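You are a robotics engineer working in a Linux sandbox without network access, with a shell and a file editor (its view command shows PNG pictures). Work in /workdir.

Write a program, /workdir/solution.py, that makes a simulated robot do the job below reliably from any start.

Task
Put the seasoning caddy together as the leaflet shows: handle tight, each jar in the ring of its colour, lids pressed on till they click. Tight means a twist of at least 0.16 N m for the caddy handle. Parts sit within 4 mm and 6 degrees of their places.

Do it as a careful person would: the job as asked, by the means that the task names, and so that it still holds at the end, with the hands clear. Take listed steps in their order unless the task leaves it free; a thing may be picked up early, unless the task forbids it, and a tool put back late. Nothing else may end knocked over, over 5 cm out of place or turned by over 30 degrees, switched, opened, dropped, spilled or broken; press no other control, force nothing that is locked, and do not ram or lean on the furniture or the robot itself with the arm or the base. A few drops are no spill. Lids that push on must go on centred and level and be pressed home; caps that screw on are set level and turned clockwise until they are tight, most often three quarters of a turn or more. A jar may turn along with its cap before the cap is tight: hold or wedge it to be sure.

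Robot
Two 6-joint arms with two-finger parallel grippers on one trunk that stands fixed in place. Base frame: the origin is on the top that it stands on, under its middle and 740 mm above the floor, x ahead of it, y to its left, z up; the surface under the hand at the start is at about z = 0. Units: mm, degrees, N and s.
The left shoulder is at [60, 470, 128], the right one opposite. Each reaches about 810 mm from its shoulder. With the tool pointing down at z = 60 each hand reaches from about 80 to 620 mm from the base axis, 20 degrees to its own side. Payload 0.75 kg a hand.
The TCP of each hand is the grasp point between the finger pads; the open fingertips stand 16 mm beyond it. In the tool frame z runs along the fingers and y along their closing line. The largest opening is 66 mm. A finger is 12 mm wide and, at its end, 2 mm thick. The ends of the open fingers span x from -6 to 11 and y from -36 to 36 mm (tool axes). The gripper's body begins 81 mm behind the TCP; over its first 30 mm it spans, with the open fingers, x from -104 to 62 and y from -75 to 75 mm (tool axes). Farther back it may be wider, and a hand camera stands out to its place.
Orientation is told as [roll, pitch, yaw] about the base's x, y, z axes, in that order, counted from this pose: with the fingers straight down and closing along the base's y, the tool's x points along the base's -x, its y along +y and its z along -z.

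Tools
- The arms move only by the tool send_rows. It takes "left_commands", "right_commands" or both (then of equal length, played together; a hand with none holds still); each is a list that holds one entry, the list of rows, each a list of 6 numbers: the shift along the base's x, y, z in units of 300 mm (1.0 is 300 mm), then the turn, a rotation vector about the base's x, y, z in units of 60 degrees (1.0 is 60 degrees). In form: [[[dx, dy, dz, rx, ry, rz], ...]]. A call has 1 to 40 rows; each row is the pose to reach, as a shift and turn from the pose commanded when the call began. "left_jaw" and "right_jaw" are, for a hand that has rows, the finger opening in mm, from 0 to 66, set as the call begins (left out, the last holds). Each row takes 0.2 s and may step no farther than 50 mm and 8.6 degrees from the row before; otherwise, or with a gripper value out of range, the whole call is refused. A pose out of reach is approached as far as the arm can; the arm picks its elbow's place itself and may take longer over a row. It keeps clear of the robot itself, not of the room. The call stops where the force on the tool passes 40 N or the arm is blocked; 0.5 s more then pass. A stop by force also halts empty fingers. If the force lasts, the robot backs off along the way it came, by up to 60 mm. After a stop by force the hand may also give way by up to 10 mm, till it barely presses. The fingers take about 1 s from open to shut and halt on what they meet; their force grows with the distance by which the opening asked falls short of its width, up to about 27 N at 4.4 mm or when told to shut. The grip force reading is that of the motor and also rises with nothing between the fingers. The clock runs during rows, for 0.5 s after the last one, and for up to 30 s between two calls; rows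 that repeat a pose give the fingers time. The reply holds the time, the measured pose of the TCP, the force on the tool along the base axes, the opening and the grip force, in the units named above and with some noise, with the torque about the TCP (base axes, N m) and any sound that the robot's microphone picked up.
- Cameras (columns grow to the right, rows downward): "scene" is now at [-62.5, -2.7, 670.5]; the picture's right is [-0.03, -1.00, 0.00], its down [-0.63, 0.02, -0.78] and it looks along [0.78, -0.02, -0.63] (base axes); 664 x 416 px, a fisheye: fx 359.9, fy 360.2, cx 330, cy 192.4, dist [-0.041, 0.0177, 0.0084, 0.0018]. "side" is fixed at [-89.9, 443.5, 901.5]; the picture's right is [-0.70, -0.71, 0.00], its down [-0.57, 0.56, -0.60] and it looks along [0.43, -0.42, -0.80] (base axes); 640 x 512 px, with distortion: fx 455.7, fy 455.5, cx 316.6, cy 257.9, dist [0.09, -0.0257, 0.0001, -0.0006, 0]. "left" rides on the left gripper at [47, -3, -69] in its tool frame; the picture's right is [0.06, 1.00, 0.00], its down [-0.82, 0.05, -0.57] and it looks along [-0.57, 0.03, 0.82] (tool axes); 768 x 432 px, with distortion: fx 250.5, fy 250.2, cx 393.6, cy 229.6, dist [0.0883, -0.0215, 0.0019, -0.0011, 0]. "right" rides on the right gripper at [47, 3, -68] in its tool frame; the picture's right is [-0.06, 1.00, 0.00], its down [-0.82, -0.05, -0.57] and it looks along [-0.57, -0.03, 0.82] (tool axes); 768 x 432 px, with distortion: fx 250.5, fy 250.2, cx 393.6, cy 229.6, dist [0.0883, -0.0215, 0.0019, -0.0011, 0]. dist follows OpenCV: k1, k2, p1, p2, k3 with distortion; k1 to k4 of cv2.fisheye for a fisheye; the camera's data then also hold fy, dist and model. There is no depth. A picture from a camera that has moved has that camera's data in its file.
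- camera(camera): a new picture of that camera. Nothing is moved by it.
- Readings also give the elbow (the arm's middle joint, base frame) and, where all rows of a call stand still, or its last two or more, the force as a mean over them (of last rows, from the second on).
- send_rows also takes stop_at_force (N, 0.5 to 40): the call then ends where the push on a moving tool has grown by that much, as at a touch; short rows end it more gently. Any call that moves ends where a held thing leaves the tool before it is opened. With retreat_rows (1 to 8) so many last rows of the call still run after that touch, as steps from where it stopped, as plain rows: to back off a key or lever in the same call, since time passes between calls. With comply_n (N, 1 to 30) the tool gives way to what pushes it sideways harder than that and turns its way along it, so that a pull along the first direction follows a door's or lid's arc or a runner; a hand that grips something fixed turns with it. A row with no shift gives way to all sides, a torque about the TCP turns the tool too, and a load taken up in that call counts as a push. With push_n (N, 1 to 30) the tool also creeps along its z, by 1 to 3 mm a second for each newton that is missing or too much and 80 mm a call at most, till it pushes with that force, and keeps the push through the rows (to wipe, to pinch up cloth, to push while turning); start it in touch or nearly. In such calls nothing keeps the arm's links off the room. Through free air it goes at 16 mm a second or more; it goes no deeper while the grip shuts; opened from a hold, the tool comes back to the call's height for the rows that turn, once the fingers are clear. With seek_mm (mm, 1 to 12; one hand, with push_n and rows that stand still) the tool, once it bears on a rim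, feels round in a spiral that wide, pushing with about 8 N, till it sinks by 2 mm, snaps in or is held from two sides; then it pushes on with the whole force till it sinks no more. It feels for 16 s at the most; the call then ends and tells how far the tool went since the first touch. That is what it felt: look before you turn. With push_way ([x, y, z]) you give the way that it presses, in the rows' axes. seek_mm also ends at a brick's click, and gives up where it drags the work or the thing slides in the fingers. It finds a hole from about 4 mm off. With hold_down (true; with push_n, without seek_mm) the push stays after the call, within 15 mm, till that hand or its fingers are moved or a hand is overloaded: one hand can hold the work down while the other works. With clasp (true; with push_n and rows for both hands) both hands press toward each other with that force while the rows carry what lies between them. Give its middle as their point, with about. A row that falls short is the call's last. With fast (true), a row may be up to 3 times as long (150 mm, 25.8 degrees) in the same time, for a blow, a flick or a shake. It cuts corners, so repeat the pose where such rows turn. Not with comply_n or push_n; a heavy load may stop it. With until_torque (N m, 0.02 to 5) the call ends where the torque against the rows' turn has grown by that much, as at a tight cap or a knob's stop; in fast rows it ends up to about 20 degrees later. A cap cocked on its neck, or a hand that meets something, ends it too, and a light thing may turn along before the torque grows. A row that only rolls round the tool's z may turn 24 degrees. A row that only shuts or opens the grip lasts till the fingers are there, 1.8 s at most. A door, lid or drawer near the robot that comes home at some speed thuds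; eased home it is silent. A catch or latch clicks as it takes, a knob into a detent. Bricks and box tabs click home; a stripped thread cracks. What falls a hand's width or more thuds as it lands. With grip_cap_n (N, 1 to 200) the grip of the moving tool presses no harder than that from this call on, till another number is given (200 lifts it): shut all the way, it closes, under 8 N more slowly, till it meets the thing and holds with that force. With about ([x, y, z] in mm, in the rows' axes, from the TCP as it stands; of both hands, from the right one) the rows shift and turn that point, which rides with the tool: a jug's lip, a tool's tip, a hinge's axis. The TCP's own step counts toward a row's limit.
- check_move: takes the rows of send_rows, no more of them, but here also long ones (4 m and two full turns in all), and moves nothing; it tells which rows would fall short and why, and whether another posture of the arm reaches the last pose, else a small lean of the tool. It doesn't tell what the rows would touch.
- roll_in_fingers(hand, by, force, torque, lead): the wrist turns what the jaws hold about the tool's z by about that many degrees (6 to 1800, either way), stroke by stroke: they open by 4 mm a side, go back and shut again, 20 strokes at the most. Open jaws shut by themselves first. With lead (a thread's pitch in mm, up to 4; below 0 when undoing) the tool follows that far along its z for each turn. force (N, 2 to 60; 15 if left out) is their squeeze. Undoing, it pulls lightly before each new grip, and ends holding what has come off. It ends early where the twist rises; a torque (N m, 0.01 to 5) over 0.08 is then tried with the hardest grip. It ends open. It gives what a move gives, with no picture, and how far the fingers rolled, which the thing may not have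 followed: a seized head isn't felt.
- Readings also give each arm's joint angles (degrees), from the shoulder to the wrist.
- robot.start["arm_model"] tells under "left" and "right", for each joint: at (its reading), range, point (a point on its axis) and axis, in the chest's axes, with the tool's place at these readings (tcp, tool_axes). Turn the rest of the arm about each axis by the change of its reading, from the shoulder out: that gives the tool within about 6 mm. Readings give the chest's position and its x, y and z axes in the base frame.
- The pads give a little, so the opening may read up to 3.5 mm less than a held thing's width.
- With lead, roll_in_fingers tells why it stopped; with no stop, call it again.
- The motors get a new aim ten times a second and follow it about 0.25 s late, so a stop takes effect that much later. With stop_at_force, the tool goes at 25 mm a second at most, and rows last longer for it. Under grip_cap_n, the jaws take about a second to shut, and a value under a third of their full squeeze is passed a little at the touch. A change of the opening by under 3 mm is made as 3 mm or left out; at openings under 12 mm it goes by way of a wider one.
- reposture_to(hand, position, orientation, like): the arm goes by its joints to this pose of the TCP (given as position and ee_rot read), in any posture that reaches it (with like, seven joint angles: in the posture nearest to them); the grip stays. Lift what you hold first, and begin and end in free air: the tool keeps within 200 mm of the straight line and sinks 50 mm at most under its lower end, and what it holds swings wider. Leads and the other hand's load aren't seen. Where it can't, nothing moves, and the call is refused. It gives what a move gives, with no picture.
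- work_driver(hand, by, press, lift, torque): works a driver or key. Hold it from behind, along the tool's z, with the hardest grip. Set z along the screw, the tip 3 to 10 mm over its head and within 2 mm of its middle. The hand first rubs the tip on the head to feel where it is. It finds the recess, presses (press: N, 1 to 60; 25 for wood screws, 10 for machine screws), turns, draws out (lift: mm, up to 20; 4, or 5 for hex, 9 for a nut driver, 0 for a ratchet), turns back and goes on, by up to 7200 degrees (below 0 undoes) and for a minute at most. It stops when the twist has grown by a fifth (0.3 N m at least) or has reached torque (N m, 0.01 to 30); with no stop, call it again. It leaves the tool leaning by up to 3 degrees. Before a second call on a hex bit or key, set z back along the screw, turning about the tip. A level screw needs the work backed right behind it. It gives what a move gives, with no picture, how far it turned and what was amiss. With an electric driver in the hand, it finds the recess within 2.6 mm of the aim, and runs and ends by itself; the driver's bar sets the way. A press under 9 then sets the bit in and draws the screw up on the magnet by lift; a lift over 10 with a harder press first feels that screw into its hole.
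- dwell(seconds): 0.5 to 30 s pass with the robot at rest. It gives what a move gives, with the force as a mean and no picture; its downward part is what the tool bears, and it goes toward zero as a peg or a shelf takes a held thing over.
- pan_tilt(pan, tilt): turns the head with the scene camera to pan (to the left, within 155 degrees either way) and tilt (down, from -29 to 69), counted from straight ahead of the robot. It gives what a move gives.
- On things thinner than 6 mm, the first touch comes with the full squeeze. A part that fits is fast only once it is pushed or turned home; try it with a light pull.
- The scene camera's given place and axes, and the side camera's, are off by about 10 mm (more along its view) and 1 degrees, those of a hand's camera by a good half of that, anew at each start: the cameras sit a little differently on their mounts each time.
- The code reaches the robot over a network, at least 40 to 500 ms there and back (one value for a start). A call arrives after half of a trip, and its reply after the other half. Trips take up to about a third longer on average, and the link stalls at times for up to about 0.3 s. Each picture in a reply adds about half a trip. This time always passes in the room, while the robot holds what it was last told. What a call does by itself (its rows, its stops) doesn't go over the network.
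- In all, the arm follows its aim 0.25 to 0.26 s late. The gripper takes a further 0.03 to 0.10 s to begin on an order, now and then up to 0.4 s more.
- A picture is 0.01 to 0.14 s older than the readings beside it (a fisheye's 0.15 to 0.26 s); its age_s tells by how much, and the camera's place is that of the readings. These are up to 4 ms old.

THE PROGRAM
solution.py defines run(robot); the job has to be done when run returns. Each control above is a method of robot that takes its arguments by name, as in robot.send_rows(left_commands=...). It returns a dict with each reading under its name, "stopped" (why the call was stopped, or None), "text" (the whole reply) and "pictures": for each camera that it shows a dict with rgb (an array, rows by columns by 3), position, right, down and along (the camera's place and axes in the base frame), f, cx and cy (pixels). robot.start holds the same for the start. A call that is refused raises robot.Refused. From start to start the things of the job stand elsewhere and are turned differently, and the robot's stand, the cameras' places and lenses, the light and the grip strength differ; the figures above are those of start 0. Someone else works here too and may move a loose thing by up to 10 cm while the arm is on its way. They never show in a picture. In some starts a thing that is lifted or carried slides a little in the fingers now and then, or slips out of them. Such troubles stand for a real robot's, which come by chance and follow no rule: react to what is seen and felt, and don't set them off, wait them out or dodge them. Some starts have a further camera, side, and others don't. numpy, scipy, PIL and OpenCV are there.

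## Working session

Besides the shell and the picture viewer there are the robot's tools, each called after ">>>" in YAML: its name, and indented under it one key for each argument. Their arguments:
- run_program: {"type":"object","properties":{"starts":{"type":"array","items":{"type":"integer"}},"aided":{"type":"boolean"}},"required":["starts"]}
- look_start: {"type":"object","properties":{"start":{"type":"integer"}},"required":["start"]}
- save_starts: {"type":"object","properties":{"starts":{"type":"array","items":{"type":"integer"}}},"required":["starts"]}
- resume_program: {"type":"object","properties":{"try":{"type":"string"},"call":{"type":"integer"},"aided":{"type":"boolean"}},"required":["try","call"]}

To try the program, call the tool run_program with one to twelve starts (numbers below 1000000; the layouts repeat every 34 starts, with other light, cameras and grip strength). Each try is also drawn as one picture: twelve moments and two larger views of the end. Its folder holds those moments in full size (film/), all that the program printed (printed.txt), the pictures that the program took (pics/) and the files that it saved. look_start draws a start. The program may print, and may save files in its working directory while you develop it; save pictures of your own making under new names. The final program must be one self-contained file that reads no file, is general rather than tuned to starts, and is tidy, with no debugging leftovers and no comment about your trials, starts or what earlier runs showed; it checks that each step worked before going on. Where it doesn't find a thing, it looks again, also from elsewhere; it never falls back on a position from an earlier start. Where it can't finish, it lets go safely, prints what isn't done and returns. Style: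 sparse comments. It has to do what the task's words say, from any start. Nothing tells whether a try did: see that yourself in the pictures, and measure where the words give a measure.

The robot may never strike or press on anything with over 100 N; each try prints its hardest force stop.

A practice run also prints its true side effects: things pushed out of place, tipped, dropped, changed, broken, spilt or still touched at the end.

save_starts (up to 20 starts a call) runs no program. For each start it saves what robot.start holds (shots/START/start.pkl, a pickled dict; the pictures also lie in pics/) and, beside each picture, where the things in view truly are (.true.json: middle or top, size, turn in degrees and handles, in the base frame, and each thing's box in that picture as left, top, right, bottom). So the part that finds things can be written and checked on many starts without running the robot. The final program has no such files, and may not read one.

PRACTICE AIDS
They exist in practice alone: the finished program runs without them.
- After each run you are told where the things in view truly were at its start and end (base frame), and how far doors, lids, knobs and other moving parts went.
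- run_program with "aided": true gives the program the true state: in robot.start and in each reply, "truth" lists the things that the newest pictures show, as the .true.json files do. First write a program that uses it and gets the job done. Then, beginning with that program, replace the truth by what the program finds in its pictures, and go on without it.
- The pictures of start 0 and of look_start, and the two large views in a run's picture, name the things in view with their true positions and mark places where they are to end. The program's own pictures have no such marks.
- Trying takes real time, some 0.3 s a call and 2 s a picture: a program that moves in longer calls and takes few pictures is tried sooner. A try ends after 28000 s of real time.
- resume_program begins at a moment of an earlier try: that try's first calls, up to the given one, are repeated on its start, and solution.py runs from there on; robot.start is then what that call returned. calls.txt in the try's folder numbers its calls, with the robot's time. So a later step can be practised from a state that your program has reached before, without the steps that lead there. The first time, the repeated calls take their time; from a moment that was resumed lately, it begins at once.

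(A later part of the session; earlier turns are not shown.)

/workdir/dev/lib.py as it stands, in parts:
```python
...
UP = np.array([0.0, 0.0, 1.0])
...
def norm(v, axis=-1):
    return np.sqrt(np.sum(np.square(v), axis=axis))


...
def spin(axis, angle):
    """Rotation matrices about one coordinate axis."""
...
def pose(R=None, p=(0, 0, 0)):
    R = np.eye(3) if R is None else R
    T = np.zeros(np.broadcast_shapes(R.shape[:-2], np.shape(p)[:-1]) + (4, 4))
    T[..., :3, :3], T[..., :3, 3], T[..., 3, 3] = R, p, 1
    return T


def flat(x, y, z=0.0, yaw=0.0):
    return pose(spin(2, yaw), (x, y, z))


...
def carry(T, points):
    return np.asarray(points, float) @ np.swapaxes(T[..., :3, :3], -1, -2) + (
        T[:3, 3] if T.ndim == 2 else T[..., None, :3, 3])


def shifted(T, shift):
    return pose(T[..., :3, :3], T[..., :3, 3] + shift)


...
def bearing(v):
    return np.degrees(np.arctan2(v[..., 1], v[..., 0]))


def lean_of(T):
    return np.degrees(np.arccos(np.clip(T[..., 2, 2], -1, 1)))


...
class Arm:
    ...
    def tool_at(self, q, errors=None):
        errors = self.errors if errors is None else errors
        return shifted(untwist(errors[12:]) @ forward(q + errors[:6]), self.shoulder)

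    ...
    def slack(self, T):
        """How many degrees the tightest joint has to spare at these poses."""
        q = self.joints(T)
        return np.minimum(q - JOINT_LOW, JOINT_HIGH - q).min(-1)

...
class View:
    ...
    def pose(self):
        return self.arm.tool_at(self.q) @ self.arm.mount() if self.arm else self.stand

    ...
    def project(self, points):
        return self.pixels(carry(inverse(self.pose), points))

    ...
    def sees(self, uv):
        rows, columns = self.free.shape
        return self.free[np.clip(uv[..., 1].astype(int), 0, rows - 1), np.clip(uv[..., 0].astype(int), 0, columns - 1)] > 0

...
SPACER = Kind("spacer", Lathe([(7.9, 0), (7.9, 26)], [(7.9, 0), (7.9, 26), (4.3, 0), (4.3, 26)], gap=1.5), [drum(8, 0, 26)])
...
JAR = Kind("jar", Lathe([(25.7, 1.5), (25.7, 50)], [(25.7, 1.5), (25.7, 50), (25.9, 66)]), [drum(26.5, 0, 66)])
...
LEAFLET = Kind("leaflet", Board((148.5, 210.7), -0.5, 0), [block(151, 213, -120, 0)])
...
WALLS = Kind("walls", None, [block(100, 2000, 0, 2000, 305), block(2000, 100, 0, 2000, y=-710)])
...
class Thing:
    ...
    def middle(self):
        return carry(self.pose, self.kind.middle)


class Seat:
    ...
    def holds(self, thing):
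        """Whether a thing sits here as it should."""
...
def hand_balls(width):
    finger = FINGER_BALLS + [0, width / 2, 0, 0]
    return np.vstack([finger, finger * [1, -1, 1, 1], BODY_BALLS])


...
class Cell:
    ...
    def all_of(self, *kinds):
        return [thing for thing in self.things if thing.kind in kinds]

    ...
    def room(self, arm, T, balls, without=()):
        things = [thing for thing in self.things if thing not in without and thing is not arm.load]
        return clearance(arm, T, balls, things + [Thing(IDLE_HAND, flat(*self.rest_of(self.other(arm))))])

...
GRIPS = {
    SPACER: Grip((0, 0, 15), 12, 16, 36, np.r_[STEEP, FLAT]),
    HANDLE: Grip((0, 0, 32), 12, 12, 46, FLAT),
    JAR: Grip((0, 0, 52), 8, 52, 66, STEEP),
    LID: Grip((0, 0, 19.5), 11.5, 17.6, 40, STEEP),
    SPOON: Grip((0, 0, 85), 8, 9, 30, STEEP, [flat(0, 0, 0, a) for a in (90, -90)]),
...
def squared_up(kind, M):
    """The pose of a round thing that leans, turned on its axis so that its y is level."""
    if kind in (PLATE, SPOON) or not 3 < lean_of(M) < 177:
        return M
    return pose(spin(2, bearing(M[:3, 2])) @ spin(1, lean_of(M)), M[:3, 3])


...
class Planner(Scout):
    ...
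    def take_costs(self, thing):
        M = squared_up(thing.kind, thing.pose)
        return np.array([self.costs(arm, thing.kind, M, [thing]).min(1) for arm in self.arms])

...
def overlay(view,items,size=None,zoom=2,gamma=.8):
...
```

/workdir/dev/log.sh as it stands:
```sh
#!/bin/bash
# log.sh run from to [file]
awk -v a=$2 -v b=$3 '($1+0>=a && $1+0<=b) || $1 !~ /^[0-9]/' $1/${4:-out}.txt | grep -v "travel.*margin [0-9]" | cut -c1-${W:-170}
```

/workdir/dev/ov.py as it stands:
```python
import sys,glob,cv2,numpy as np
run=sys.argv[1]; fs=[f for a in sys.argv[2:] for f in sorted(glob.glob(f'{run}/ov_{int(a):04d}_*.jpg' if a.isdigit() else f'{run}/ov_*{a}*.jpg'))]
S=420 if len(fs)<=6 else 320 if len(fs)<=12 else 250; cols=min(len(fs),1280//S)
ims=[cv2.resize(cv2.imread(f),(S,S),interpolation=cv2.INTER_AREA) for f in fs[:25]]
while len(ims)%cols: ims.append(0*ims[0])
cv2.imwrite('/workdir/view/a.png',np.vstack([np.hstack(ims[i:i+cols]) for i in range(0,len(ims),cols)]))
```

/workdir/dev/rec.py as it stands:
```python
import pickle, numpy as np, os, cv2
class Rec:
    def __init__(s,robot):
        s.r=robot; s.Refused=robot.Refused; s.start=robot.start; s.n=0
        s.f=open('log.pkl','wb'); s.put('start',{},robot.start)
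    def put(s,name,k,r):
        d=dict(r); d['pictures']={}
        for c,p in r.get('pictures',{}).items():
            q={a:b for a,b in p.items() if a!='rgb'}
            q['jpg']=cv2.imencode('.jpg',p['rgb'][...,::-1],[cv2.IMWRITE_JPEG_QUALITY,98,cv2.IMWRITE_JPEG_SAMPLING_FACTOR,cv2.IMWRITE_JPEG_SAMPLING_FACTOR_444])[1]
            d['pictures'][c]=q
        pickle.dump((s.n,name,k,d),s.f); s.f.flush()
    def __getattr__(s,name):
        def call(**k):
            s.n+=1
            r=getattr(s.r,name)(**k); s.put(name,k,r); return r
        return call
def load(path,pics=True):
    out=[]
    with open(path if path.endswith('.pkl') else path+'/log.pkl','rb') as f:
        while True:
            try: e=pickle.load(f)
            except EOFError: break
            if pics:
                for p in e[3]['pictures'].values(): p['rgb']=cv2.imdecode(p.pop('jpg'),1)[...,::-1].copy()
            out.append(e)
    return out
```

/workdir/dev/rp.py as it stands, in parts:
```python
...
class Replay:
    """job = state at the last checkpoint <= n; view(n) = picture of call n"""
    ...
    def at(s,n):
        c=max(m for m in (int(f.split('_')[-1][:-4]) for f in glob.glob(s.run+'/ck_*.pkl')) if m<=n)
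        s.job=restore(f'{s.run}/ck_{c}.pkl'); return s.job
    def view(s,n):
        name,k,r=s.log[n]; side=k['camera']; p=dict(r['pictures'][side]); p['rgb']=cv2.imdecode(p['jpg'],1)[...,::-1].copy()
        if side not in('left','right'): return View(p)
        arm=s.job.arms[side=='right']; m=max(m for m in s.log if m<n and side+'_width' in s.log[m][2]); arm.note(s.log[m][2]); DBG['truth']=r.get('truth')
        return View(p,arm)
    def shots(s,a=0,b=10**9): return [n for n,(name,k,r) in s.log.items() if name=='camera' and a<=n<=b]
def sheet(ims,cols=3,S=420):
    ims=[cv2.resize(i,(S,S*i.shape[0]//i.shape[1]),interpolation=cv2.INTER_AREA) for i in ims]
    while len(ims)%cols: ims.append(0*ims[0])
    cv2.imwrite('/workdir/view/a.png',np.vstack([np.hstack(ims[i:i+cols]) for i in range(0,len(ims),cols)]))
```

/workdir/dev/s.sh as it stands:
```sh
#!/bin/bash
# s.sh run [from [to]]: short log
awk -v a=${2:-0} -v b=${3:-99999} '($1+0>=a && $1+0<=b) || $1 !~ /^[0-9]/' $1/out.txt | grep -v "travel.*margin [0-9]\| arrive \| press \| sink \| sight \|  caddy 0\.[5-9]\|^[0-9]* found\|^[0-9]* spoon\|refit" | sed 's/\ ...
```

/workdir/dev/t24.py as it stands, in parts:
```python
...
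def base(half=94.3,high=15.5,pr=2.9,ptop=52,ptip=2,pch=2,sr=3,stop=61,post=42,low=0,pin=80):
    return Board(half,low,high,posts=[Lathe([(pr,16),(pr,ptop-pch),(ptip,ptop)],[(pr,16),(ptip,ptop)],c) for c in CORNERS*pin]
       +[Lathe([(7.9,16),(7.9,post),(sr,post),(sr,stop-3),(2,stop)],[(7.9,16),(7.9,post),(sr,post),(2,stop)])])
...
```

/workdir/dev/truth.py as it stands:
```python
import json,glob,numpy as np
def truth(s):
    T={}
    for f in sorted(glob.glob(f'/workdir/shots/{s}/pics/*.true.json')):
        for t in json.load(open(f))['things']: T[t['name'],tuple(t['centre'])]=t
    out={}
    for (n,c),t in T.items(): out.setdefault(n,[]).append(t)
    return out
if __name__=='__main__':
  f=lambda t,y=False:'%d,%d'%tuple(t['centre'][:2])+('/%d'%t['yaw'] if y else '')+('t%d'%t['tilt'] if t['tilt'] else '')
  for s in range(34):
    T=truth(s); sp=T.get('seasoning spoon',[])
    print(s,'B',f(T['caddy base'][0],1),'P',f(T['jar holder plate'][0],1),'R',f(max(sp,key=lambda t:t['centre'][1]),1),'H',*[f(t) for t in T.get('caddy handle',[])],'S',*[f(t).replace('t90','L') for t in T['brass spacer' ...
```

```bash
cd /workdir && cat > dev/t62.py <<'EOF'
from rp import *
R=Replay('024_start8',80); job=R.at(65)
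p=np.array([296,-419,45.]); ims=[]
for n in R.shots(0,65):
    if R.log[n][1]['camera']!='right': continue
    v=R.view(n); uv=v.project(p); print(n,v.pose[:3,3].round(),uv.round(),v.sees(uv))
    if norm(v.pose[:2,3]-p[:2])<260:
        im=overlay(v,[(JAR.shape,flat(296,-419))],zoom=1); cv2.putText(im,str(n),(3,24),0,1,(0,255,255),2); ims.append(im)
sheet(ims,3,426)
EOF
python3 dev/t62.py
```

```text
23 [232. -57. 273.] [394. 626.] False
25 [407. -30. 267.] [306. 573.] False
27 [119.  34. 247.] [-425.    5.] False
29 [394.   8. 226.] [1250.  382.] False
31 [173.   1. 273.] [597. 485.] False
33 [163.  29. 271.] [682. 379.] False
35 [332.  28. 266.] [645. 386.] False
37 [424.  -4. 266.] [728. 511.] False
39 [ 484. -174.  267.] [570. 332.] False
41 [ 324. -181.  271.] [598. 256.] False
46 [ 480. -381.  269.] [526. 256.] False
```

View /workdir/view/a.png

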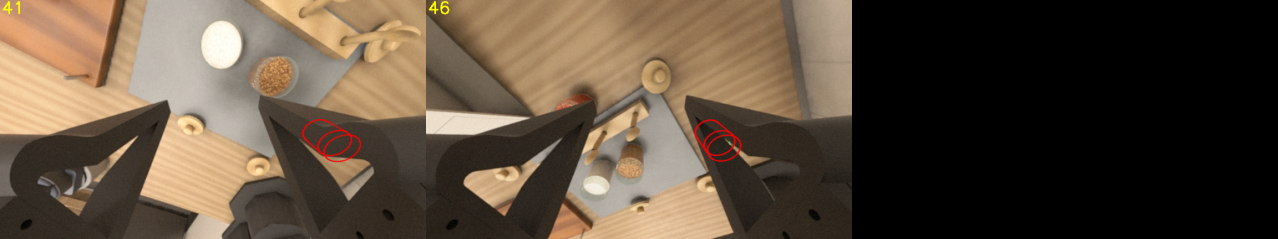

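```bash
cd /workdir && for r in runs/024_*; do grep -H "stopped" $r/arm.txt | sed 's/runs.024_//; s/arm.txt://; s/learn.* q \[/ q[/; s/the commanded pose.*//; s/(the readings.*//; s/stopped in row//' | cut -c1-210; done; awk '$1>=40 && $1<=47' runs/024_start8/out.txt | cut -c1-150
```

```text
start1/328 right 3  q[52.3 15.6 86.4 0.5 76.9 -84.1] F [0.8 0.6 0.9] w 0.00  3 (right hand): the held thing left the tool; 
start12/1163 right 3  q[56.0 23.5 84.3 -3.2 71.4 76.7] F [-0.4 -0.5 -0.7] w 0.00  3 (right hand): the held thing left the tool; 
start12/1595 left 27  q[46.7 10.0 71.5 -10.8 112 133] F [2.3 1.8 3.7] w 39.70  21 (left hand): the force on the tool passed its limit at 47 N 
start12/1598 left 11  q[50.4 8.4 67.4 -9.6 110 142] F [2.9 1.5 3.9] w 38.70  5 (left hand): the force on the tool passed its limit at 63 N 
start12/1601 left 14  q[49.3 7.5 72.1 -10.2 109 142] F [-3.8 -4.7 -2.6] w 39.70  6 (left hand): the force on the tool passed its limit at 53 N 
start3/205 left 5  q[-25.0 10.3 111 17.2 39.5 -34.6] F [-2.3 1.0 -0.4] w 0.00  5 (left hand): the held thing left the tool; 
start3/569 right 15  q[58.8 -33.5 133 -7.6 75.1 -116] F [0.1 0.4 -2.3] w 40.00  12 (right hand): the arm was blocked (upper arm on something outside); 
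start3/580 right 16  q[57.9 -33.7 144 -8.4 64.2 -116] F [1.7 0.6 2.5] w 17.20  3 (right hand): the arm was blocked (upper arm on something outside); 
start3/1448 right 3  q[-5.1 8.6 110 43.1 71.6 -112] F [1.8 1.0 3.3] w 0.00  3 (right hand): the held thing left the tool; 
start8/42 right 7  q[74.4 -19.7 119 -6.1 70.6 -162] F [-0.6 -2.7 -2.7] w 66.00  7 (right hand): the arm was blocked (upper arm on something outside); 
start8/43 right 23  q[73.4 -19.7 121 -6.9 75.2 -132] F [0 6.5 -0.7] w 66.00  7 (right hand): the arm was blocked (upper arm on something outside); 
start8/44 right 9  q[71.6 -19.7 120 -7.6 76.1 -133] F [1.9 3.2 1.9] w 66.00  4 (right hand): the arm was blocked (upper arm on something outside); 
start8/445 left 3  q[-60.5 19.1 79.6 -2.7 82.7 -60.2] F [-2.2 3.4 -0.6] w 0.00  3 (left hand): the held thing left the tool; 
41   travel right [146 -207 185] margin 7.00
42   travel right [174 -343 185] margin 7.00
43   travel right [291 -369 185] margin 7.00
44   travel right [456 -360 185] margin 7.00
46   travel right [290 -409 250] margin 7.00
47   travel left [209 117 203] margin 7.00
```

```bash
cd /workdir && cat > dev/t63.py <<'EOF'
from rp import *
for s,n,qs in ((3,568,[[58.8,-33.5,133,0,0,0],[57.9,-33.7,144,0,0,0]]),(8,65,[[74.4,-19.7,119,0,0,0],[71.6,-19.7,120,0,0,0]])):
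    R=Replay(f'024_start{s}',n); job=R.job; W=job.all_of(WALLS)[0]; arm=job.arms[1]
    for q in qs:
        q=np.array(q)+arm.errors[:6]; U=spin(2,q[0])@spin(1,q[1]); c=arm.shoulder+U@[0,0,300]; e=arm.shoulder+U@[59.55,0,300]
        print(s,'wall y',W.pose[1,3]-610,'base y',job.base.pose[1,3].round(),'corner',c.round(),'elbow',e.round())
R=Replay('024_start12',1593); arm=R.job.arms[0]; print(R.job.all_of(WALLS)[0].pose[:3,3])
for q in ([46.7,10,71.5,-10.8,112,133],[50.4,8.4,67.4,-9.6,110,142],[49.3,7.5,72.1,-10.2,109,142]):
    T=arm.tool_at(np.array(q)); P=carry(T,hand_balls(40)[:,:3]); print(T[:3,3].round(),P[(P[:,1]+hand_balls(40)[:,3]).argmax()].round())
import truth
rel=[]
for s in range(34):
    T=truth.truth(s); y0=max(t['centre'][1] for t in T['seasoning spoon'])+180
    for n,ts in T.items():
        for t in ts: rel.append((n.split()[-1],t['centre'][0],t['centre'][1]-y0,t['centre'][1]))
for k in ('spacer','handle','jar','lid','base','plate'):
    a=np.array([r[1:] for r in rel if r[0]==k]); print(k,a.min(0),a.max(0))
im=cv2.imread('runs/024_start12/film/'+sorted(__import__('os').listdir('runs/024_start12/film'))[-3]); print(im.shape)
ims=[cv2.imread(f'shots/{s}/pics/'+[f for f in sorted(__import__('os').listdir(f'shots/{s}/pics')) if f.endswith('scene.png')][0]) for s in (12,5)]
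sheet(ims,2,640)
EOF
python3 dev/t63.py
```

```text
3 wall y -635.3176257427625 base y 23.0 corner [ -24. -611.  379.] elbow [   1. -568.  412.]
3 wall y -635.3176257427625 base y 23.0 corner [ -27. -611.  378.] elbow [  -1. -568.  411.]
8 wall y -540.3474103465561 base y 76.0 corner [  30. -567.  410.] elbow [  47. -513.  431.]
8 wall y -540.3474103465561 base y 76.0 corner [  26. -565.  410.] elbow [  45. -513.  431.]
[505.29900721 -48.57022667   0.        ]
[340. 710. 266.] [342. 764. 458.]
[329. 739. 294.] [327. 803. 362.]
[329. 725. 277.] [330. 792. 343.]
spacer [ 135.   73. -157.] [518. 470. 529.]
handle [ 95. 109.  16.] [554. 495. 501.]
jar [ 141. -503. -663.] [518.  87. -43.]
lid [ 132. -418. -548.] [512.  70.  41.]
base [ 254.  -13. -221.] [329.  26.  76.]
plate [279. 227.   6.] [368. 280. 320.]
(400, 640, 3)
```

View /workdir/view/a.png

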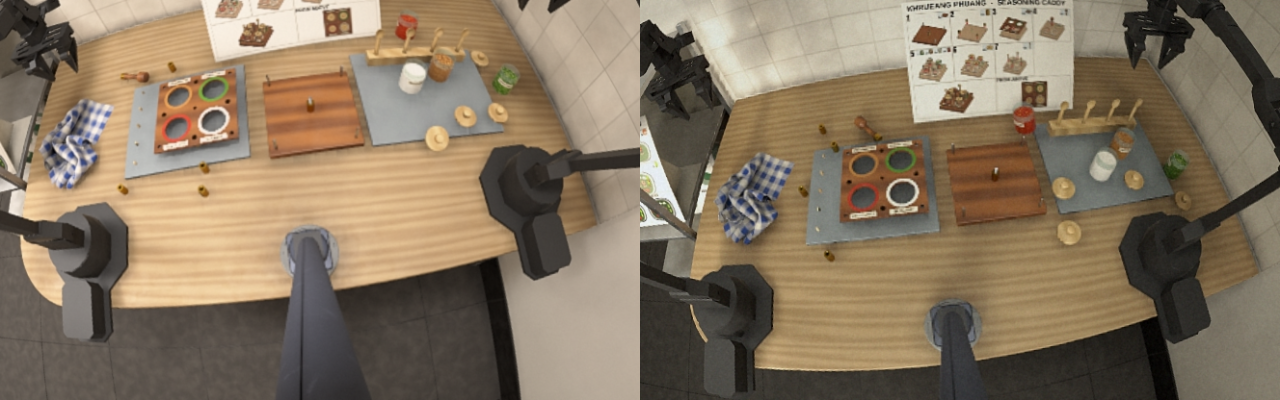

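```bash
cd /workdir && W=120 dev/log.sh runs/024_start8 639 672 | grep -v "travel" | sed 's/\.0\b//g; s/  */ /g'; W=140 dev/s.sh runs/024_start8 198 206;  W=140 dev/s.sh runs/024_start8 283 330; grep " 20[0-4] \|^20[0-4] " runs/024_start8/arm.txt | cut -c1-170; grep -h "  snap" runs/024_*/out.txt | tr '\n' ' '
```

```text
639 seated jar 0.44 [-2.1 -0.3 -0.9 0 0 0]
639 DONE jar [-2.1 -0.3 -0.9] 1044.20 1048.00
639 plan lid [452 14.3 13.4] 0.03 left hold 3 cost 0.68 0.54 0.00 to [249 124 81.4] 0.00 True
642 spot lid 0.74 [0 -0.7 1.5 0 0 0.1] T[1.1 -0.4 1.9] tilt 0/0
644 arrive [1.2 1.6 -4.5] 2.02
645 arrive [-1.3 0.2 -3] 1.34
647 closed 17.30 [0.1 1.5 1.8 -0.2 -0.1 0.1]
650 load 17.30 0.60 84 [-0.5 0.2 0.3 0.4 1.4 0.3] 0.58 84 [-0.6 0.2 0.4 0.4 1.5 0.3] T[2 1 1.2] tilt 2/1
650 caddy 0.81 124 [0 -0.1 0 0 0.1 0] 0.81 124 [0 -0.1 0 0 0.1 0] T[1.1 0.6 0] tilt 0/0 yaw 0.2
651 arrive [-1.7 -0.5 -0.2] 1.81
652 arrive [1.5 0.7 -1.3] 1.63
653 arrive [0.5 0.2 -0.1] 0.51
654 sink 4.00 4.42 [0.4 0.3 -1] [0.6 0]
655 sink 0.50 3.33 [-0.3 -1 3.9] [0.7 -0.6]
656 sink -3.00 0.96 [0.1 -0.2 6.3] [1.4 -2.3]
656 probe [0 0] [1.4 -2.7 -2.5]
657 press [251 125 111] [-0.3 1.3 11.9]
658 press [252 124 111] [-0.6 0.4 17.1]
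659 press [252 124 111] [-1.9 2.1 19.9]
660 press [252 124 111] [-2.4 3.6 24.4]
661 press [252 124 110] [-2.8 4.4 27.7]
662 press [252 123 110] [-4.1 6.1 31]
663 press [252 123 110] [-3.1 8.3 36.1]
665 arrive [-0.7 -1.5 -0.5] 1.61
666 arrive [1.3 0.1 1.2] 1.28
667 arrive [0.2 -0.2 0.4] 0.24
668 sink 4.00 4.49 [0.5 0.1 0.4] [-0.3 -0.5]
669 sink 0.50 1.99 [0.1 -0.5 4.8] [0 -0.8]
669 probe [0 0] [-0.1 -0.8 -1.5]
670 press [250 126 112] [0.5 -1.3 8.3]
671 press [251 125 111] [-0.3 -0.6 10.6]
672 press [251 124 110] [-0.9 -0.1 14.3]
198 spot plate 0.61 [-1.1 -0.2 -0.4 0 0 -0.3] T[1.8 0.8 0] tilt 0/0 yaw -0.7
198 DONE plate [-1.1 -0.2 -0.4] 355.00 108.20
198 plan handle [381 502 18.7] 77.59 left hold 8 cost 7.53 0.02 3.52 to [288 77 54.4] 0.00 True
200 spot handle 0.64 [-0.1 0.2 -0.3 0.9 0.5 0.1] T[3.3 0.8 -1.3] tilt 79/78
204 RETRY the fingers missed the handle
283 plan handle [380 504 18.6] 78.02 left hold 7 cost 7.62 0.02 3.52 to [288 77 54.4] 0.00 True
285 spot handle 0.50 [0.9 -1.2 0.1 -0.7 -0.4 -0.1] T[3.8 0.4 0.3] tilt 77/78
291 closed 10.80 [1.2 0.5 0.8 -0.1 0.1 0.2]
294 load 10.70 0.10 23 [-0.1 0.1 0.3 0 0 -0.1] 0.76 26 [1.1 0.6 2.6 -0.2 2 -1] alt T[0.3 -0.8 -0.9] tilt 2/1
299 probe [0 0] [0.7 0.9 -1.8]
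305 probe [-0.5 -0.5] [0.6 -1.2 -2.1]
311 probe [-1 0] [0.2 -0.7 -1.6]
321 probe [-1.5 0.5] [-1.4 -2.1 -10]
325 spot handle 0.05 [4.1 5 -0.8 0 0 0] T[5.8 5.2 -0.2] tilt 0/0
325 RETRY the handle is not where it was thought to be
201 left 3 learn 1.00 miss [0.3 1.1 1.1 0 -0.2 0] dq [1.8 -2.4 0.6 0.9 -0.9 0.7] q [-11.2 21.5 110 29.7 80.9 35.2] F [-0.1 -0.1 2.0] w 45.80 
202 left 5 learn 0.90 miss [-0.4 -0.1 -0.8 0.1 0.1 0] dq [-0.4 1.4 0.2 0.1 0.2 -0.9] q [-11.4 23.3 110 29.8 79.6 34.2] F [0.6 0.4 2.3] w 45.80 
203 left 2 learn 0.00 miss [-1.0 0 -0.5 0.1 0.2 0.1] dq [-0.2 1.3 0.3 -0.4 1.7 -0.9] q [-11.5 23.7 110 29.8 79.2 33.9] F [-0.4 -0.6 2.4] w 45.80 
204 left 1 learn 0.00 miss [0.1 -0.1 -0.4 0 0 0.1] dq [-0.1 0.9 -0.3 0.1 -0.3 -1.2] q [-11.5 23.8 110 29.9 79.0 33.7] F [-1.5 0.7 1.3] w 18.20 
518    snap [-3.3 -6.0 23.2] 543    snap [-0.6 -3.0 16.8] 565    snap [0.7 0.5 16.4] 609    snap [0.7 1.6 15.8] 505    snap [-2.2 -4.0 19.4] 526    snap [-0.7 -2.3 18.3] 552    snap [-0.7 -3.0 20.7] 573    snap [-1.4 -4.0 20.0] 
```

```bash
cd /workdir && grep -h "spot jar" runs/024_*/out.txt | awk '{print}' | sed 's/\.0\b//g; s/  */ /g' | grep -c . ; for s in 5 12 1 8 3; do grep -B3 "DONE jar" runs/024_start$s/out.txt | grep "spot jar\|caddy" | sed 's/\.0\b//g; s/  */ /g' | cut -c1-90; grep " caddy " runs/024_start$s/out.txt | tail -n +12 | head -1 | grep -o "T\[.*" ; done; python3 dev/ov.py runs/024_start8 200 285 294 325 571 650
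```

```text
42
413 spot jar 0.80 [1.2 -0.8 0.7 0 0 -0.1] T[0.5 -4.4 0.3] tilt 0/0
436 spot jar 0.65 [0.9 1 0.4 0 0 0] T[1.4 -4.5 0.4] tilt 0/0
461 spot jar 0.81 [-0.6 0.5 0.3 0 0 0] T[0.4 -3.2 -0.1] tilt 0/0
484 spot jar 0.76 [-1 -0.4 0.9 0 0 -0.1] T[-0.1 -4.7 0.7] tilt 0/0
T[0.1 -4.2 0] tilt 0/0 yaw -0.4
394 spot jar 0.70 [-0.5 -0.3 0.3 0 0 0] T[2.5 -3.5 0] tilt 0/0
416 spot jar 0.71 [-1.3 -0.8 -0.1 0 0 0] T[1.1 -2.5 0] tilt 0/0
441 spot jar 0.70 [0.8 1.4 0.3 0 0 0] T[4 -2.3 0] tilt 0/0
T[1.8 -2.6 -0.4] tilt 0/0 yaw -0.2
415 spot jar 0.76 [1.5 -0.6 0.2 0 0 0] T[1.2 -2.1 -0.1] tilt 0/0
437 spot jar 0.61 [0.3 1 0.3 0 0 0] T[0.5 -2.9 0.2] tilt 0/0
T[0.6 -2.4 -0.1] tilt 0/0 yaw -0.6
571 spot jar 0.51 [-1.4 3.6 0.3 0 0 -0.2] T[-0.7 5.5 0.4] tilt 0/0
597 spot jar 0.63 [0.8 0.9 -0.3 0 0 0] T[2.5 3.3 -0.4] tilt 0/0
622 spot jar 0.72 [0.4 0.1 0.5 0 0 0] T[1.9 1.1 0.5] tilt 0/0
T[1.0 1.1 -0.2] tilt 0/0 yaw -0.8
425 spot jar 0.74 [-0.8 -1.3 0.8 0 0 0] T[1.8 -2.9 1] tilt 0/0
448 spot jar 0.63 [-0.4 0.4 0.3 0 0 0] T[0.4 -3.4 0.4] tilt 0/0
470 spot jar 0.77 [-0.1 0.4 0.8 0 0 0] T[0.7 -2.9 0.5] tilt 0/0
493 spot jar 0.63 [0.3 1.4 0 0 0 0] T[1.6 -2.7 -0.2] tilt 0/0
T[1.6 -3.1 -0.2] tilt 0/0 yaw -0.5
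```

View /workdir/view/a.png

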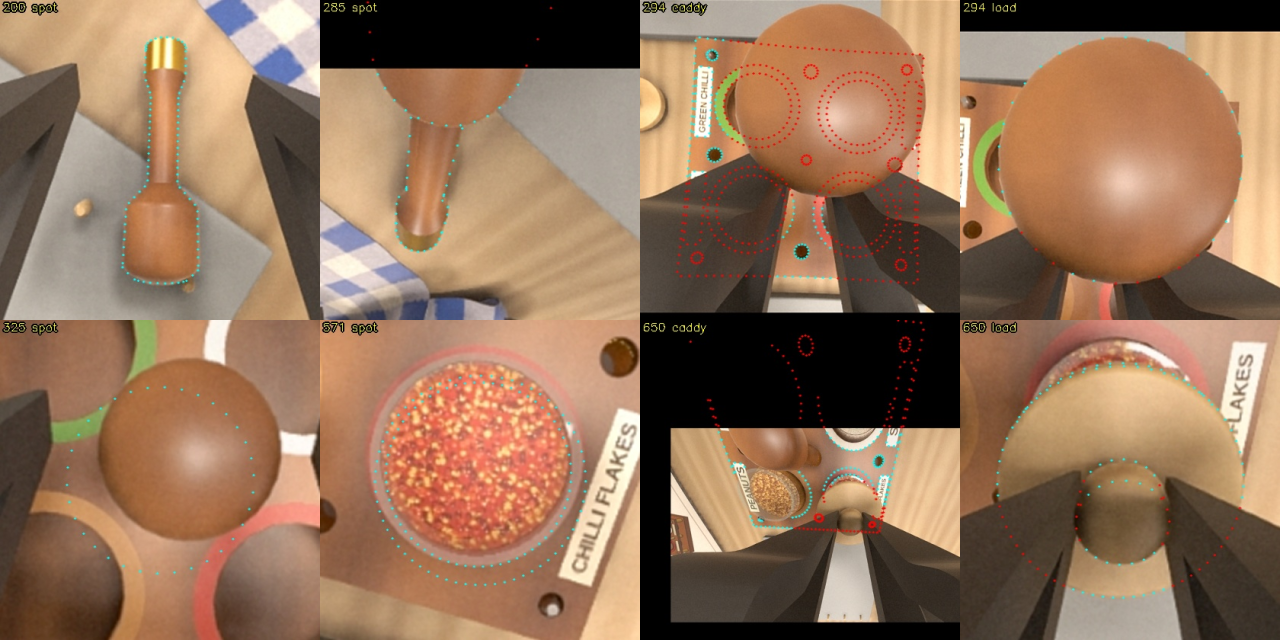

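```bash
cd /workdir && W=150 dev/s.sh runs/024_start3 198 226; awk '$1>=203 && $1<=207' runs/024_start3/arm.txt | cut -c1-200; W=150 dev/s.sh runs/024_start3 350 401; grep -h "closed" runs/024_start1/out.txt | sed -n 6p; grep -n "heard" -r runs/024_start3/calls.txt | head
```

```text
198 spot plate 0.58 [0.4 0.3 0.2 0 0 0] T[1.1 -3 0] tilt 0/0 yaw -0.6
198 DONE plate [0.4 0.3 0.2] 356.40 122.90
198 plan handle [463 317 19.3] 76.77 left hold 5 cost 8.40 0.01 3.52 to [301 21.7 53.7] 0.00 True
200 spot handle 0.45 [0.5 -1.7 0.1 0 -0.3 0.2] T[4.9 -4.4 0.2] tilt 77/78
204 closed 10.80 [1.9 -0.5 2 0 0.4 -0.3]
205 RETRY the hand was stopped: stopped in row 5 (left hand): the held thing left the tool; the commanded pose is now the measured one
207 RETRY the handle has slipped out of the fingers
215 plan handle [485 310 17.7] 78.61 left hold 5 cost 8.65 0.03 3.52 to [301 21.7 53.7] 0.00 True
217 spot handle 0.44 [0.5 0.3 0 0 0.4 -0.4] T[4.4 -4.1 0.1] tilt 78/79
221 closed 10.40 [-0.2 1.4 0.8 -0.1 -0.3 -0.3]
224 load 10.80 0.77 32 [-0.2 0.2 -0.7 0 -0.4 0.3] 0.48 31 [-0.2 0 4.5 0 2.6 -0.2] T[2 -2.6 0.8] tilt 1/1
203 left 2 learn 0.00 miss [0.1 -1.2 -0.4 -0.1 -0.1 -0.2] dq [-0.9 0.9 -0.3 -0.8 -1.8 0.9] q [-25.0 15.4 115 22.3 30.4 -40.0] F [1.3 -0.4 2.9] w 46.00 
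204 left 1 learn 0.00 miss [-0.8 0.8 -2.1 0 0.4 0.5] dq [0.6 2.4 -0.2 -1.8 1.9 -2.6] q [-25.0 15.7 115 22.2 30.6 -40.3] F [-2.8 -0.1 1.9] w 10.80 
205 left 5 learn 1.00 miss [-0.3 -1.4 0 -0.1 0.5 -0.1] dq [-0.3 1.7 -3.8 -7.5 4.7 6.8] q [-25.0 10.3 111 17.2 39.5 -34.6] F [-2.3 1.0 -0.4] w 0.00 stopped in row 5 (left hand): the held thing left the
206 left 24 learn 1.00 miss [1.4 1.7 -1.5 0.1 -0.2 0.2] dq [2.3 1.2 1.3 0 -3.6 1.9] q [-27.8 11.0 119 -43.2 43.9 94.3] F [1.1 -0.3 3.0] w 0.00 
350 plan jar [283 -316 39.1] 16.74 right hold 2 cost 0.57 0.01 0.00 to [340 68.1 17.8] 0.00 True
353 spot jar 0.55 [-1.2 0.3 0 2.9 1 -0.9] T[-0.8 -4.6 -3.4] tilt 14/0
358 closed 51.20 [0.5 -0.7 1.6 0 -0.1 0.2]
359 travel right [337 65.8 129] margin -2.02
362 load 51.20 0.28 111 [0.6 0.8 0.4 0.2 -2.1 0.7] 0.33 126 [-1.4 0.1 -2.3 -0.5 12.3 -0.4] T[1.8 -4 -3.2] tilt 3/13
370 probe [0 0] [0.2 0.3 -5.9]
377 probe [-0.5 -1] [0.1 0 -6.2]
383 probe [-1.5 -1] [-0.3 -2.5 -8.3]
389 probe [-1.5 1] [-1.7 0.1 -5.6]
392 load 51.20 0.36 107 [-1.1 -0.1 2 0.8 -0.8 2.5] 0.47 118 [2.4 0.2 -7.5 0 9.2 0] alt T[4 -2.2 4.9] tilt 10/16
392 RETRY a pose is out of reach
394 load 51.20 0.54 119 [0 0 0.2 0.5 0.4 0.6] 0.53 119 [0 0 0.2 0.5 0.4 0.6] T[3.9 -0.5 3.2] tilt 0/6
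397 probe [0 0] [3.2 2.5 4.6]
401 spot jar 0.59 [0 1.3 0.1 0 0 0] T[1 -1.7 0.1] tilt 0/0
401 plan jar [297 -134 43.6] 0.01 right hold 3 cost 0.28 0.00 0.00 to [256 61.1 18.2] 0.00 True
202   closed 10.50 [-0.2 -0.5 0.5 0.2 0 0]
```

```bash
cd /workdir && python3 dev/ov.py runs/024_start3 200 217 352 $(ls runs/024_start3 | grep load | awk -F_ '$2+0>352 && $2+0<400{print $2+0}')
```

```text
(no output)
```

View /workdir/view/a.png

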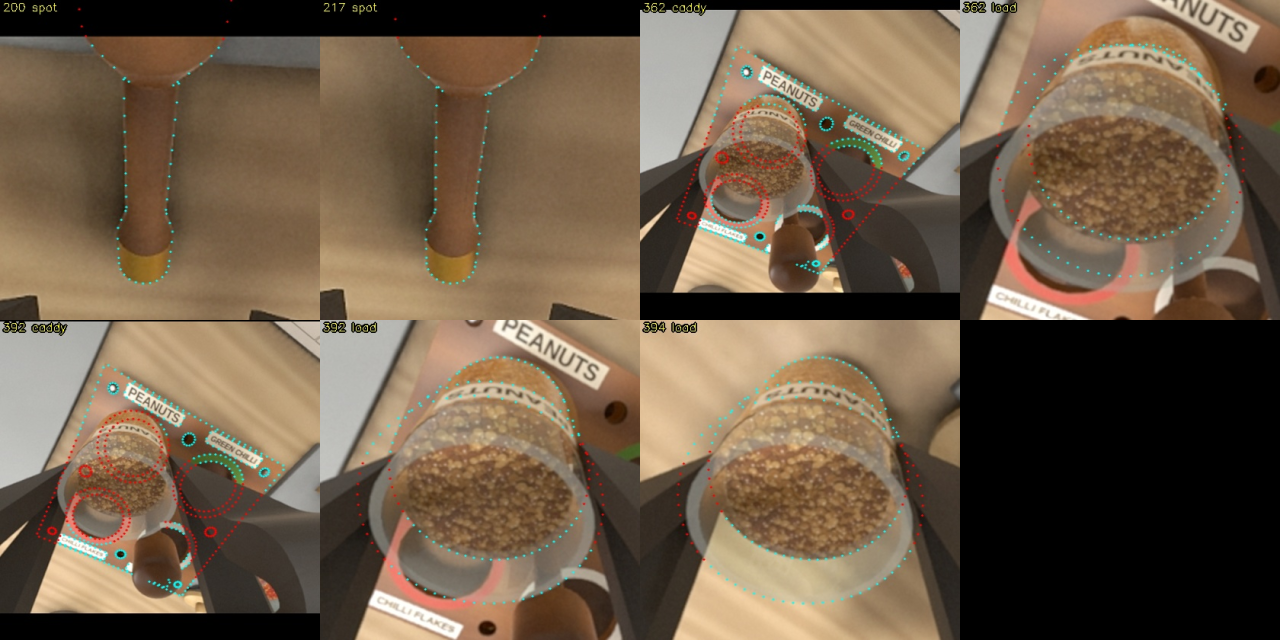

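```bash
cd /workdir && cat > dev/t64.py <<'EOF'
import truth,numpy as np
for s in range(34):
    T=truth.truth(s); y0=max(t['centre'][1] for t in T['seasoning spoon'])+180
    for n,ts in T.items():
        if n.endswith('jar') or n.endswith('lid'):
            for t in ts:
                x,y,z=t['centre']; d=np.array([abs(x-325)-125,abs(y-(y0-285))-158]); e=np.hypot(*np.maximum(d,0))+min(d.max(),0)
                if t['tilt'] or abs(e)<30: print(f"{s}{n[-3]}:{e:.0f}/{t['tilt']}/{z:.0f}",'c' if (abs(d)<30).all() else '',end=' ')
print()
for s in range(34):
    T=truth.truth(s)
    for n in ('caddy handle','brass spacer'):
        for t in T.get(n,[]):
            if n[0]=='c' or t['tilt'] not in(0,90): print(f"{s}{n[6]}:{t['tilt']}/{t['centre'][2]:.0f}",end=' ')
print([len(truth.truth(s).get('jar lid',[])) for s in range(34)])
EOF
python3 dev/t64.py; grep -h "found lid" runs/024_*/out.txt | awk '$NF>3' | cut -d' ' -f5- | tr '\n' ';'
```

```text
2l:23/5/15 c 3j:-24/0/43  3l:8/27/21 c 4j:26/16/38 c 4j:20/19/39 c 5j:26/14/38 c 6j:-20/0/43  6j:30/0/33 c 6l:15/18/19 c 7l:-21/0/23  8j:27/0/33  9j:-26/0/43  9j:46/14/38  10j:26/14/38  10l:-22/0/23  13l:-9/0/23  14l:-13/0/23  15j:9/24/40  16j:23/16/38 c 16j:-17/0/43  17j:-21/0/43  17l:11/24/20 c 18j:-16/0/43  19j:-24/0/43  20j:9/15/38  20l:-11/0/23  21j:25/0/33  21l:-22/0/23  22j:17/21/39 c 22j:-9/0/43  24l:-25/0/23  25j:26/13/38  25j:26/14/38  25l:-17/0/23  26j:-21/0/43  26l:8/0/23 c 27j:-3/0/43  27l:-15/0/23  28l:-26/0/23 c 29j:23/15/38  30l:-12/0/23  32j:-15/0/43  33j:-29/0/43  
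0h:85/12 1h:85/12 2h:85/12 3h:78/19 4h:85/12 5h:85/12 6h:85/12 7h:86/12 8h:78/19 9h:85/12 10h:86/12 11h:85/12 12h:85/12 13h:86/12 14h:85/12 15h:86/12 16h:85/12 17h:94/17 18h:78/18 19h:77/19 20h:85/12 21h:94/17 22h:86/12 23h:85/12 24h:86/22 25h:85/12 26h:86/12 27h:78/19 28h:86/22 29h:85/12 30h:94/17 31h:94/17 32h:94/17 33h:85/12 [1, 1, 1, 1, 1, 1, 1, 1, 1, 1, 1, 1, 1, 1, 1, 1, 1, 1, 1, 1, 1, 1, 1, 1, 1, 1, 1, 1, 1, 1, 1, 1, 1, 1]
0.51 [467 -471 17.7] 15.26;0.78 [189 -113 19.0] 17.20;0.77 [192 -293 21.4] 27.05;0.45 [323 738 17.8] 30.40;0.73 [193 -138 21.4] 26.40;0.71 [191 -333 21.1] 26.57;0.72 [194 -180 21.3] 29.11;0.62 [450 -384 20.7] 23.46;
```

```bash
cd /workdir && python3 dev/truth.py | sed -n '10p;3p;1p' ; cat > dev/t65.py <<'EOF'
from rp import *
R=Replay('024_start0',170); job=R.job
sp=[t for t in job.all_of(SPACER) if not t.done][0]; print(sp.middle,lean_of(sp.pose),bearing(sp.pose[:3,2]))
for t in job.things:
    if norm(t.middle-sp.middle)<260 or t.kind in(WALLS,LEAFLET): print(t.name,t.middle.round(),lean_of(t.pose).round(),bearing(t.pose[:3,2]).round())
np.set_printoptions(precision=1,suppress=True,linewidth=150)
print(job.take_costs(sp)[0])
arm=job.arms[0]; grip=GRIPS[SPACER]; M=squared_up(SPACER,sp.pose)
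T=(M@grip.turns@grip.holds[:,None]).reshape(-1,4,4); tilt=180-lean_of(T); heel=np.degrees(np.arcsin(np.abs(T[:,2,1]).clip(0,1)))
ok=(tilt<61)&(heel<10); T=T[ok]
print(np.c_[tilt[ok],bearing(T[:,:3,2]),arm.slack(T),job.room(arm,T,hand_balls(36),[sp]),job.room(arm,shifted(T,6*UP),hand_balls(36),[sp]),job.room(arm,shifted(T,50*UP),hand_balls(36),[sp])])
ims=[]
for n in R.shots(0,74):
    if R.log[n][1]['camera']=='left':
        v=R.view(n)
        if v.sees(v.project(sp.middle)): ims.append((norm(v.pose[:3,3]-sp.middle),overlay(v,[(SPACER.shape,sp.pose)],200,2.1)))
sheet([i for _,i in sorted(ims,key=lambda t:t[0])[:2]],2)
EOF
python3 dev/t65.py
```

```text
0 B 329,-18/-103 P 352,246/-93 R 420,-210/-90 H 554,398t85 S 136,352 497,208L 501,424L 450,368 J 340,-192 327,-273 340,-356 504,-393 L 149,-112
2 B 259,-134/-92 P 325,110/-90 R 420,-310/-90 H 511,241t85 S 229,233 161,20 212,-22L 159,315 J 500,-430 358,-368 340,-456 264,-633 L 177,-285t5
9 B 319,-35/-90 P 325,210/-90 R 437,-214/-87 H 118,188t85 S 181,339 505,310 456,416 235,409 J 351,-187 360,-282 365,-364 491,-498t14 L 136,-169
[493.66052726 425.71697689   7.94757618] 89.67223849332187 30.63125673698997
plate [345. 248.  23.] 0.0 0.0
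leaflet [630. -49. 105.] 60.0 179.0
walls [ 504.  -47. 1000.] 0.0 0.0
mat [347. 282.  11.] 0.0 -27.0
handle [547. 401.  12.] 85.0 173.0
spacer [494. 426.   8.] 90.0 31.0
[inf inf inf inf inf inf inf inf inf inf inf inf inf inf inf inf inf inf inf inf inf inf inf inf inf]
[[  59.7 -149.4   -5.6  -11.2   -9.1   17.7]
 [  60.3   30.6   -5.7  -17.1  -11.1   21.5]
 [  59.7 -149.4   -6.4  -41.   -35.     9. ]
 [  60.3   30.6   -6.1  -42.8  -39.2  -26.7]
 [   0.3   30.6   25.6  -11.5   -9.8   23.8]
 [   0.3   30.6   41.8  -10.8   -7.9   23.8]
 [   7.2 -149.4   21.4  -11.1   -9.8   24.1]
 [   7.8   30.6   33.6   -9.7   -7.5   23.5]
 [  14.7 -149.4   18.6  -10.7   -9.8   23.6]
 [  15.3   30.6   25.9   -8.5   -7.2   22.9]
 [  22.2 -149.4   16.9  -11.6   -9.7   23.1]
 [  22.8   30.6   19.6   -7.3   -6.8   22.4]
 [  29.7 -149.4   16.   -12.5   -9.6   22.7]
 [  30.3   30.6   15.6   -6.2   -5.9   22.1]
 [  37.2 -149.4   15.9  -12.1   -9.5   22.3]
 [  37.8   30.6   15.    -6.3   -5.9   21.8]
 [  44.7 -149.4   13.1  -11.6   -9.3   22.1]
 [  45.3   30.6   17.1   -6.4   -5.9   21.6]
 [  52.2 -149.4    4.   -11.5   -9.2   21.9]
 [  52.8   30.6    3.4   -6.3   -5.7   21.5]
 [  52.2 -149.4    3.4  -20.9  -14.9   22.6]
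 [  52.8   30.6    2.7  -32.7  -27.3   -8. ]
 [  44.7 -149.4   11.7  -11.3   -9.3   22.7]
 [  45.3   30.6   16.   -30.4  -28.7   11.9]
 [  37.2 -149.4   17.9  -11.7   -9.5   22.8]
 [  37.8   30.6   15.   -16.5  -11.    22.3]
 [  29.7 -149.4   23.5  -12.2   -9.6   23. ]
 [  30.3   30.6   15.3   -6.2   -6.5   22.5]
 [  22.2 -149.4   28.8  -12.3   -9.7   23.4]
 [  22.8   30.6   19.1   -6.7   -6.5   22.8]
 [  14.7 -149.4   33.6  -11.3   -9.8   23.7]
 [  15.3   30.6   25.4   -7.8   -7.2   23.1]
 [   7.2 -149.4   38.1  -10.6   -9.8   24.1]
 [   7.8   30.6   32.1   -8.9   -7.8   23.5]
 [   0.3   30.6   42.   -10.9   -9.8   23.8]
 [   0.3   30.6   25.9  -10.    -8.1   23.8]]
```

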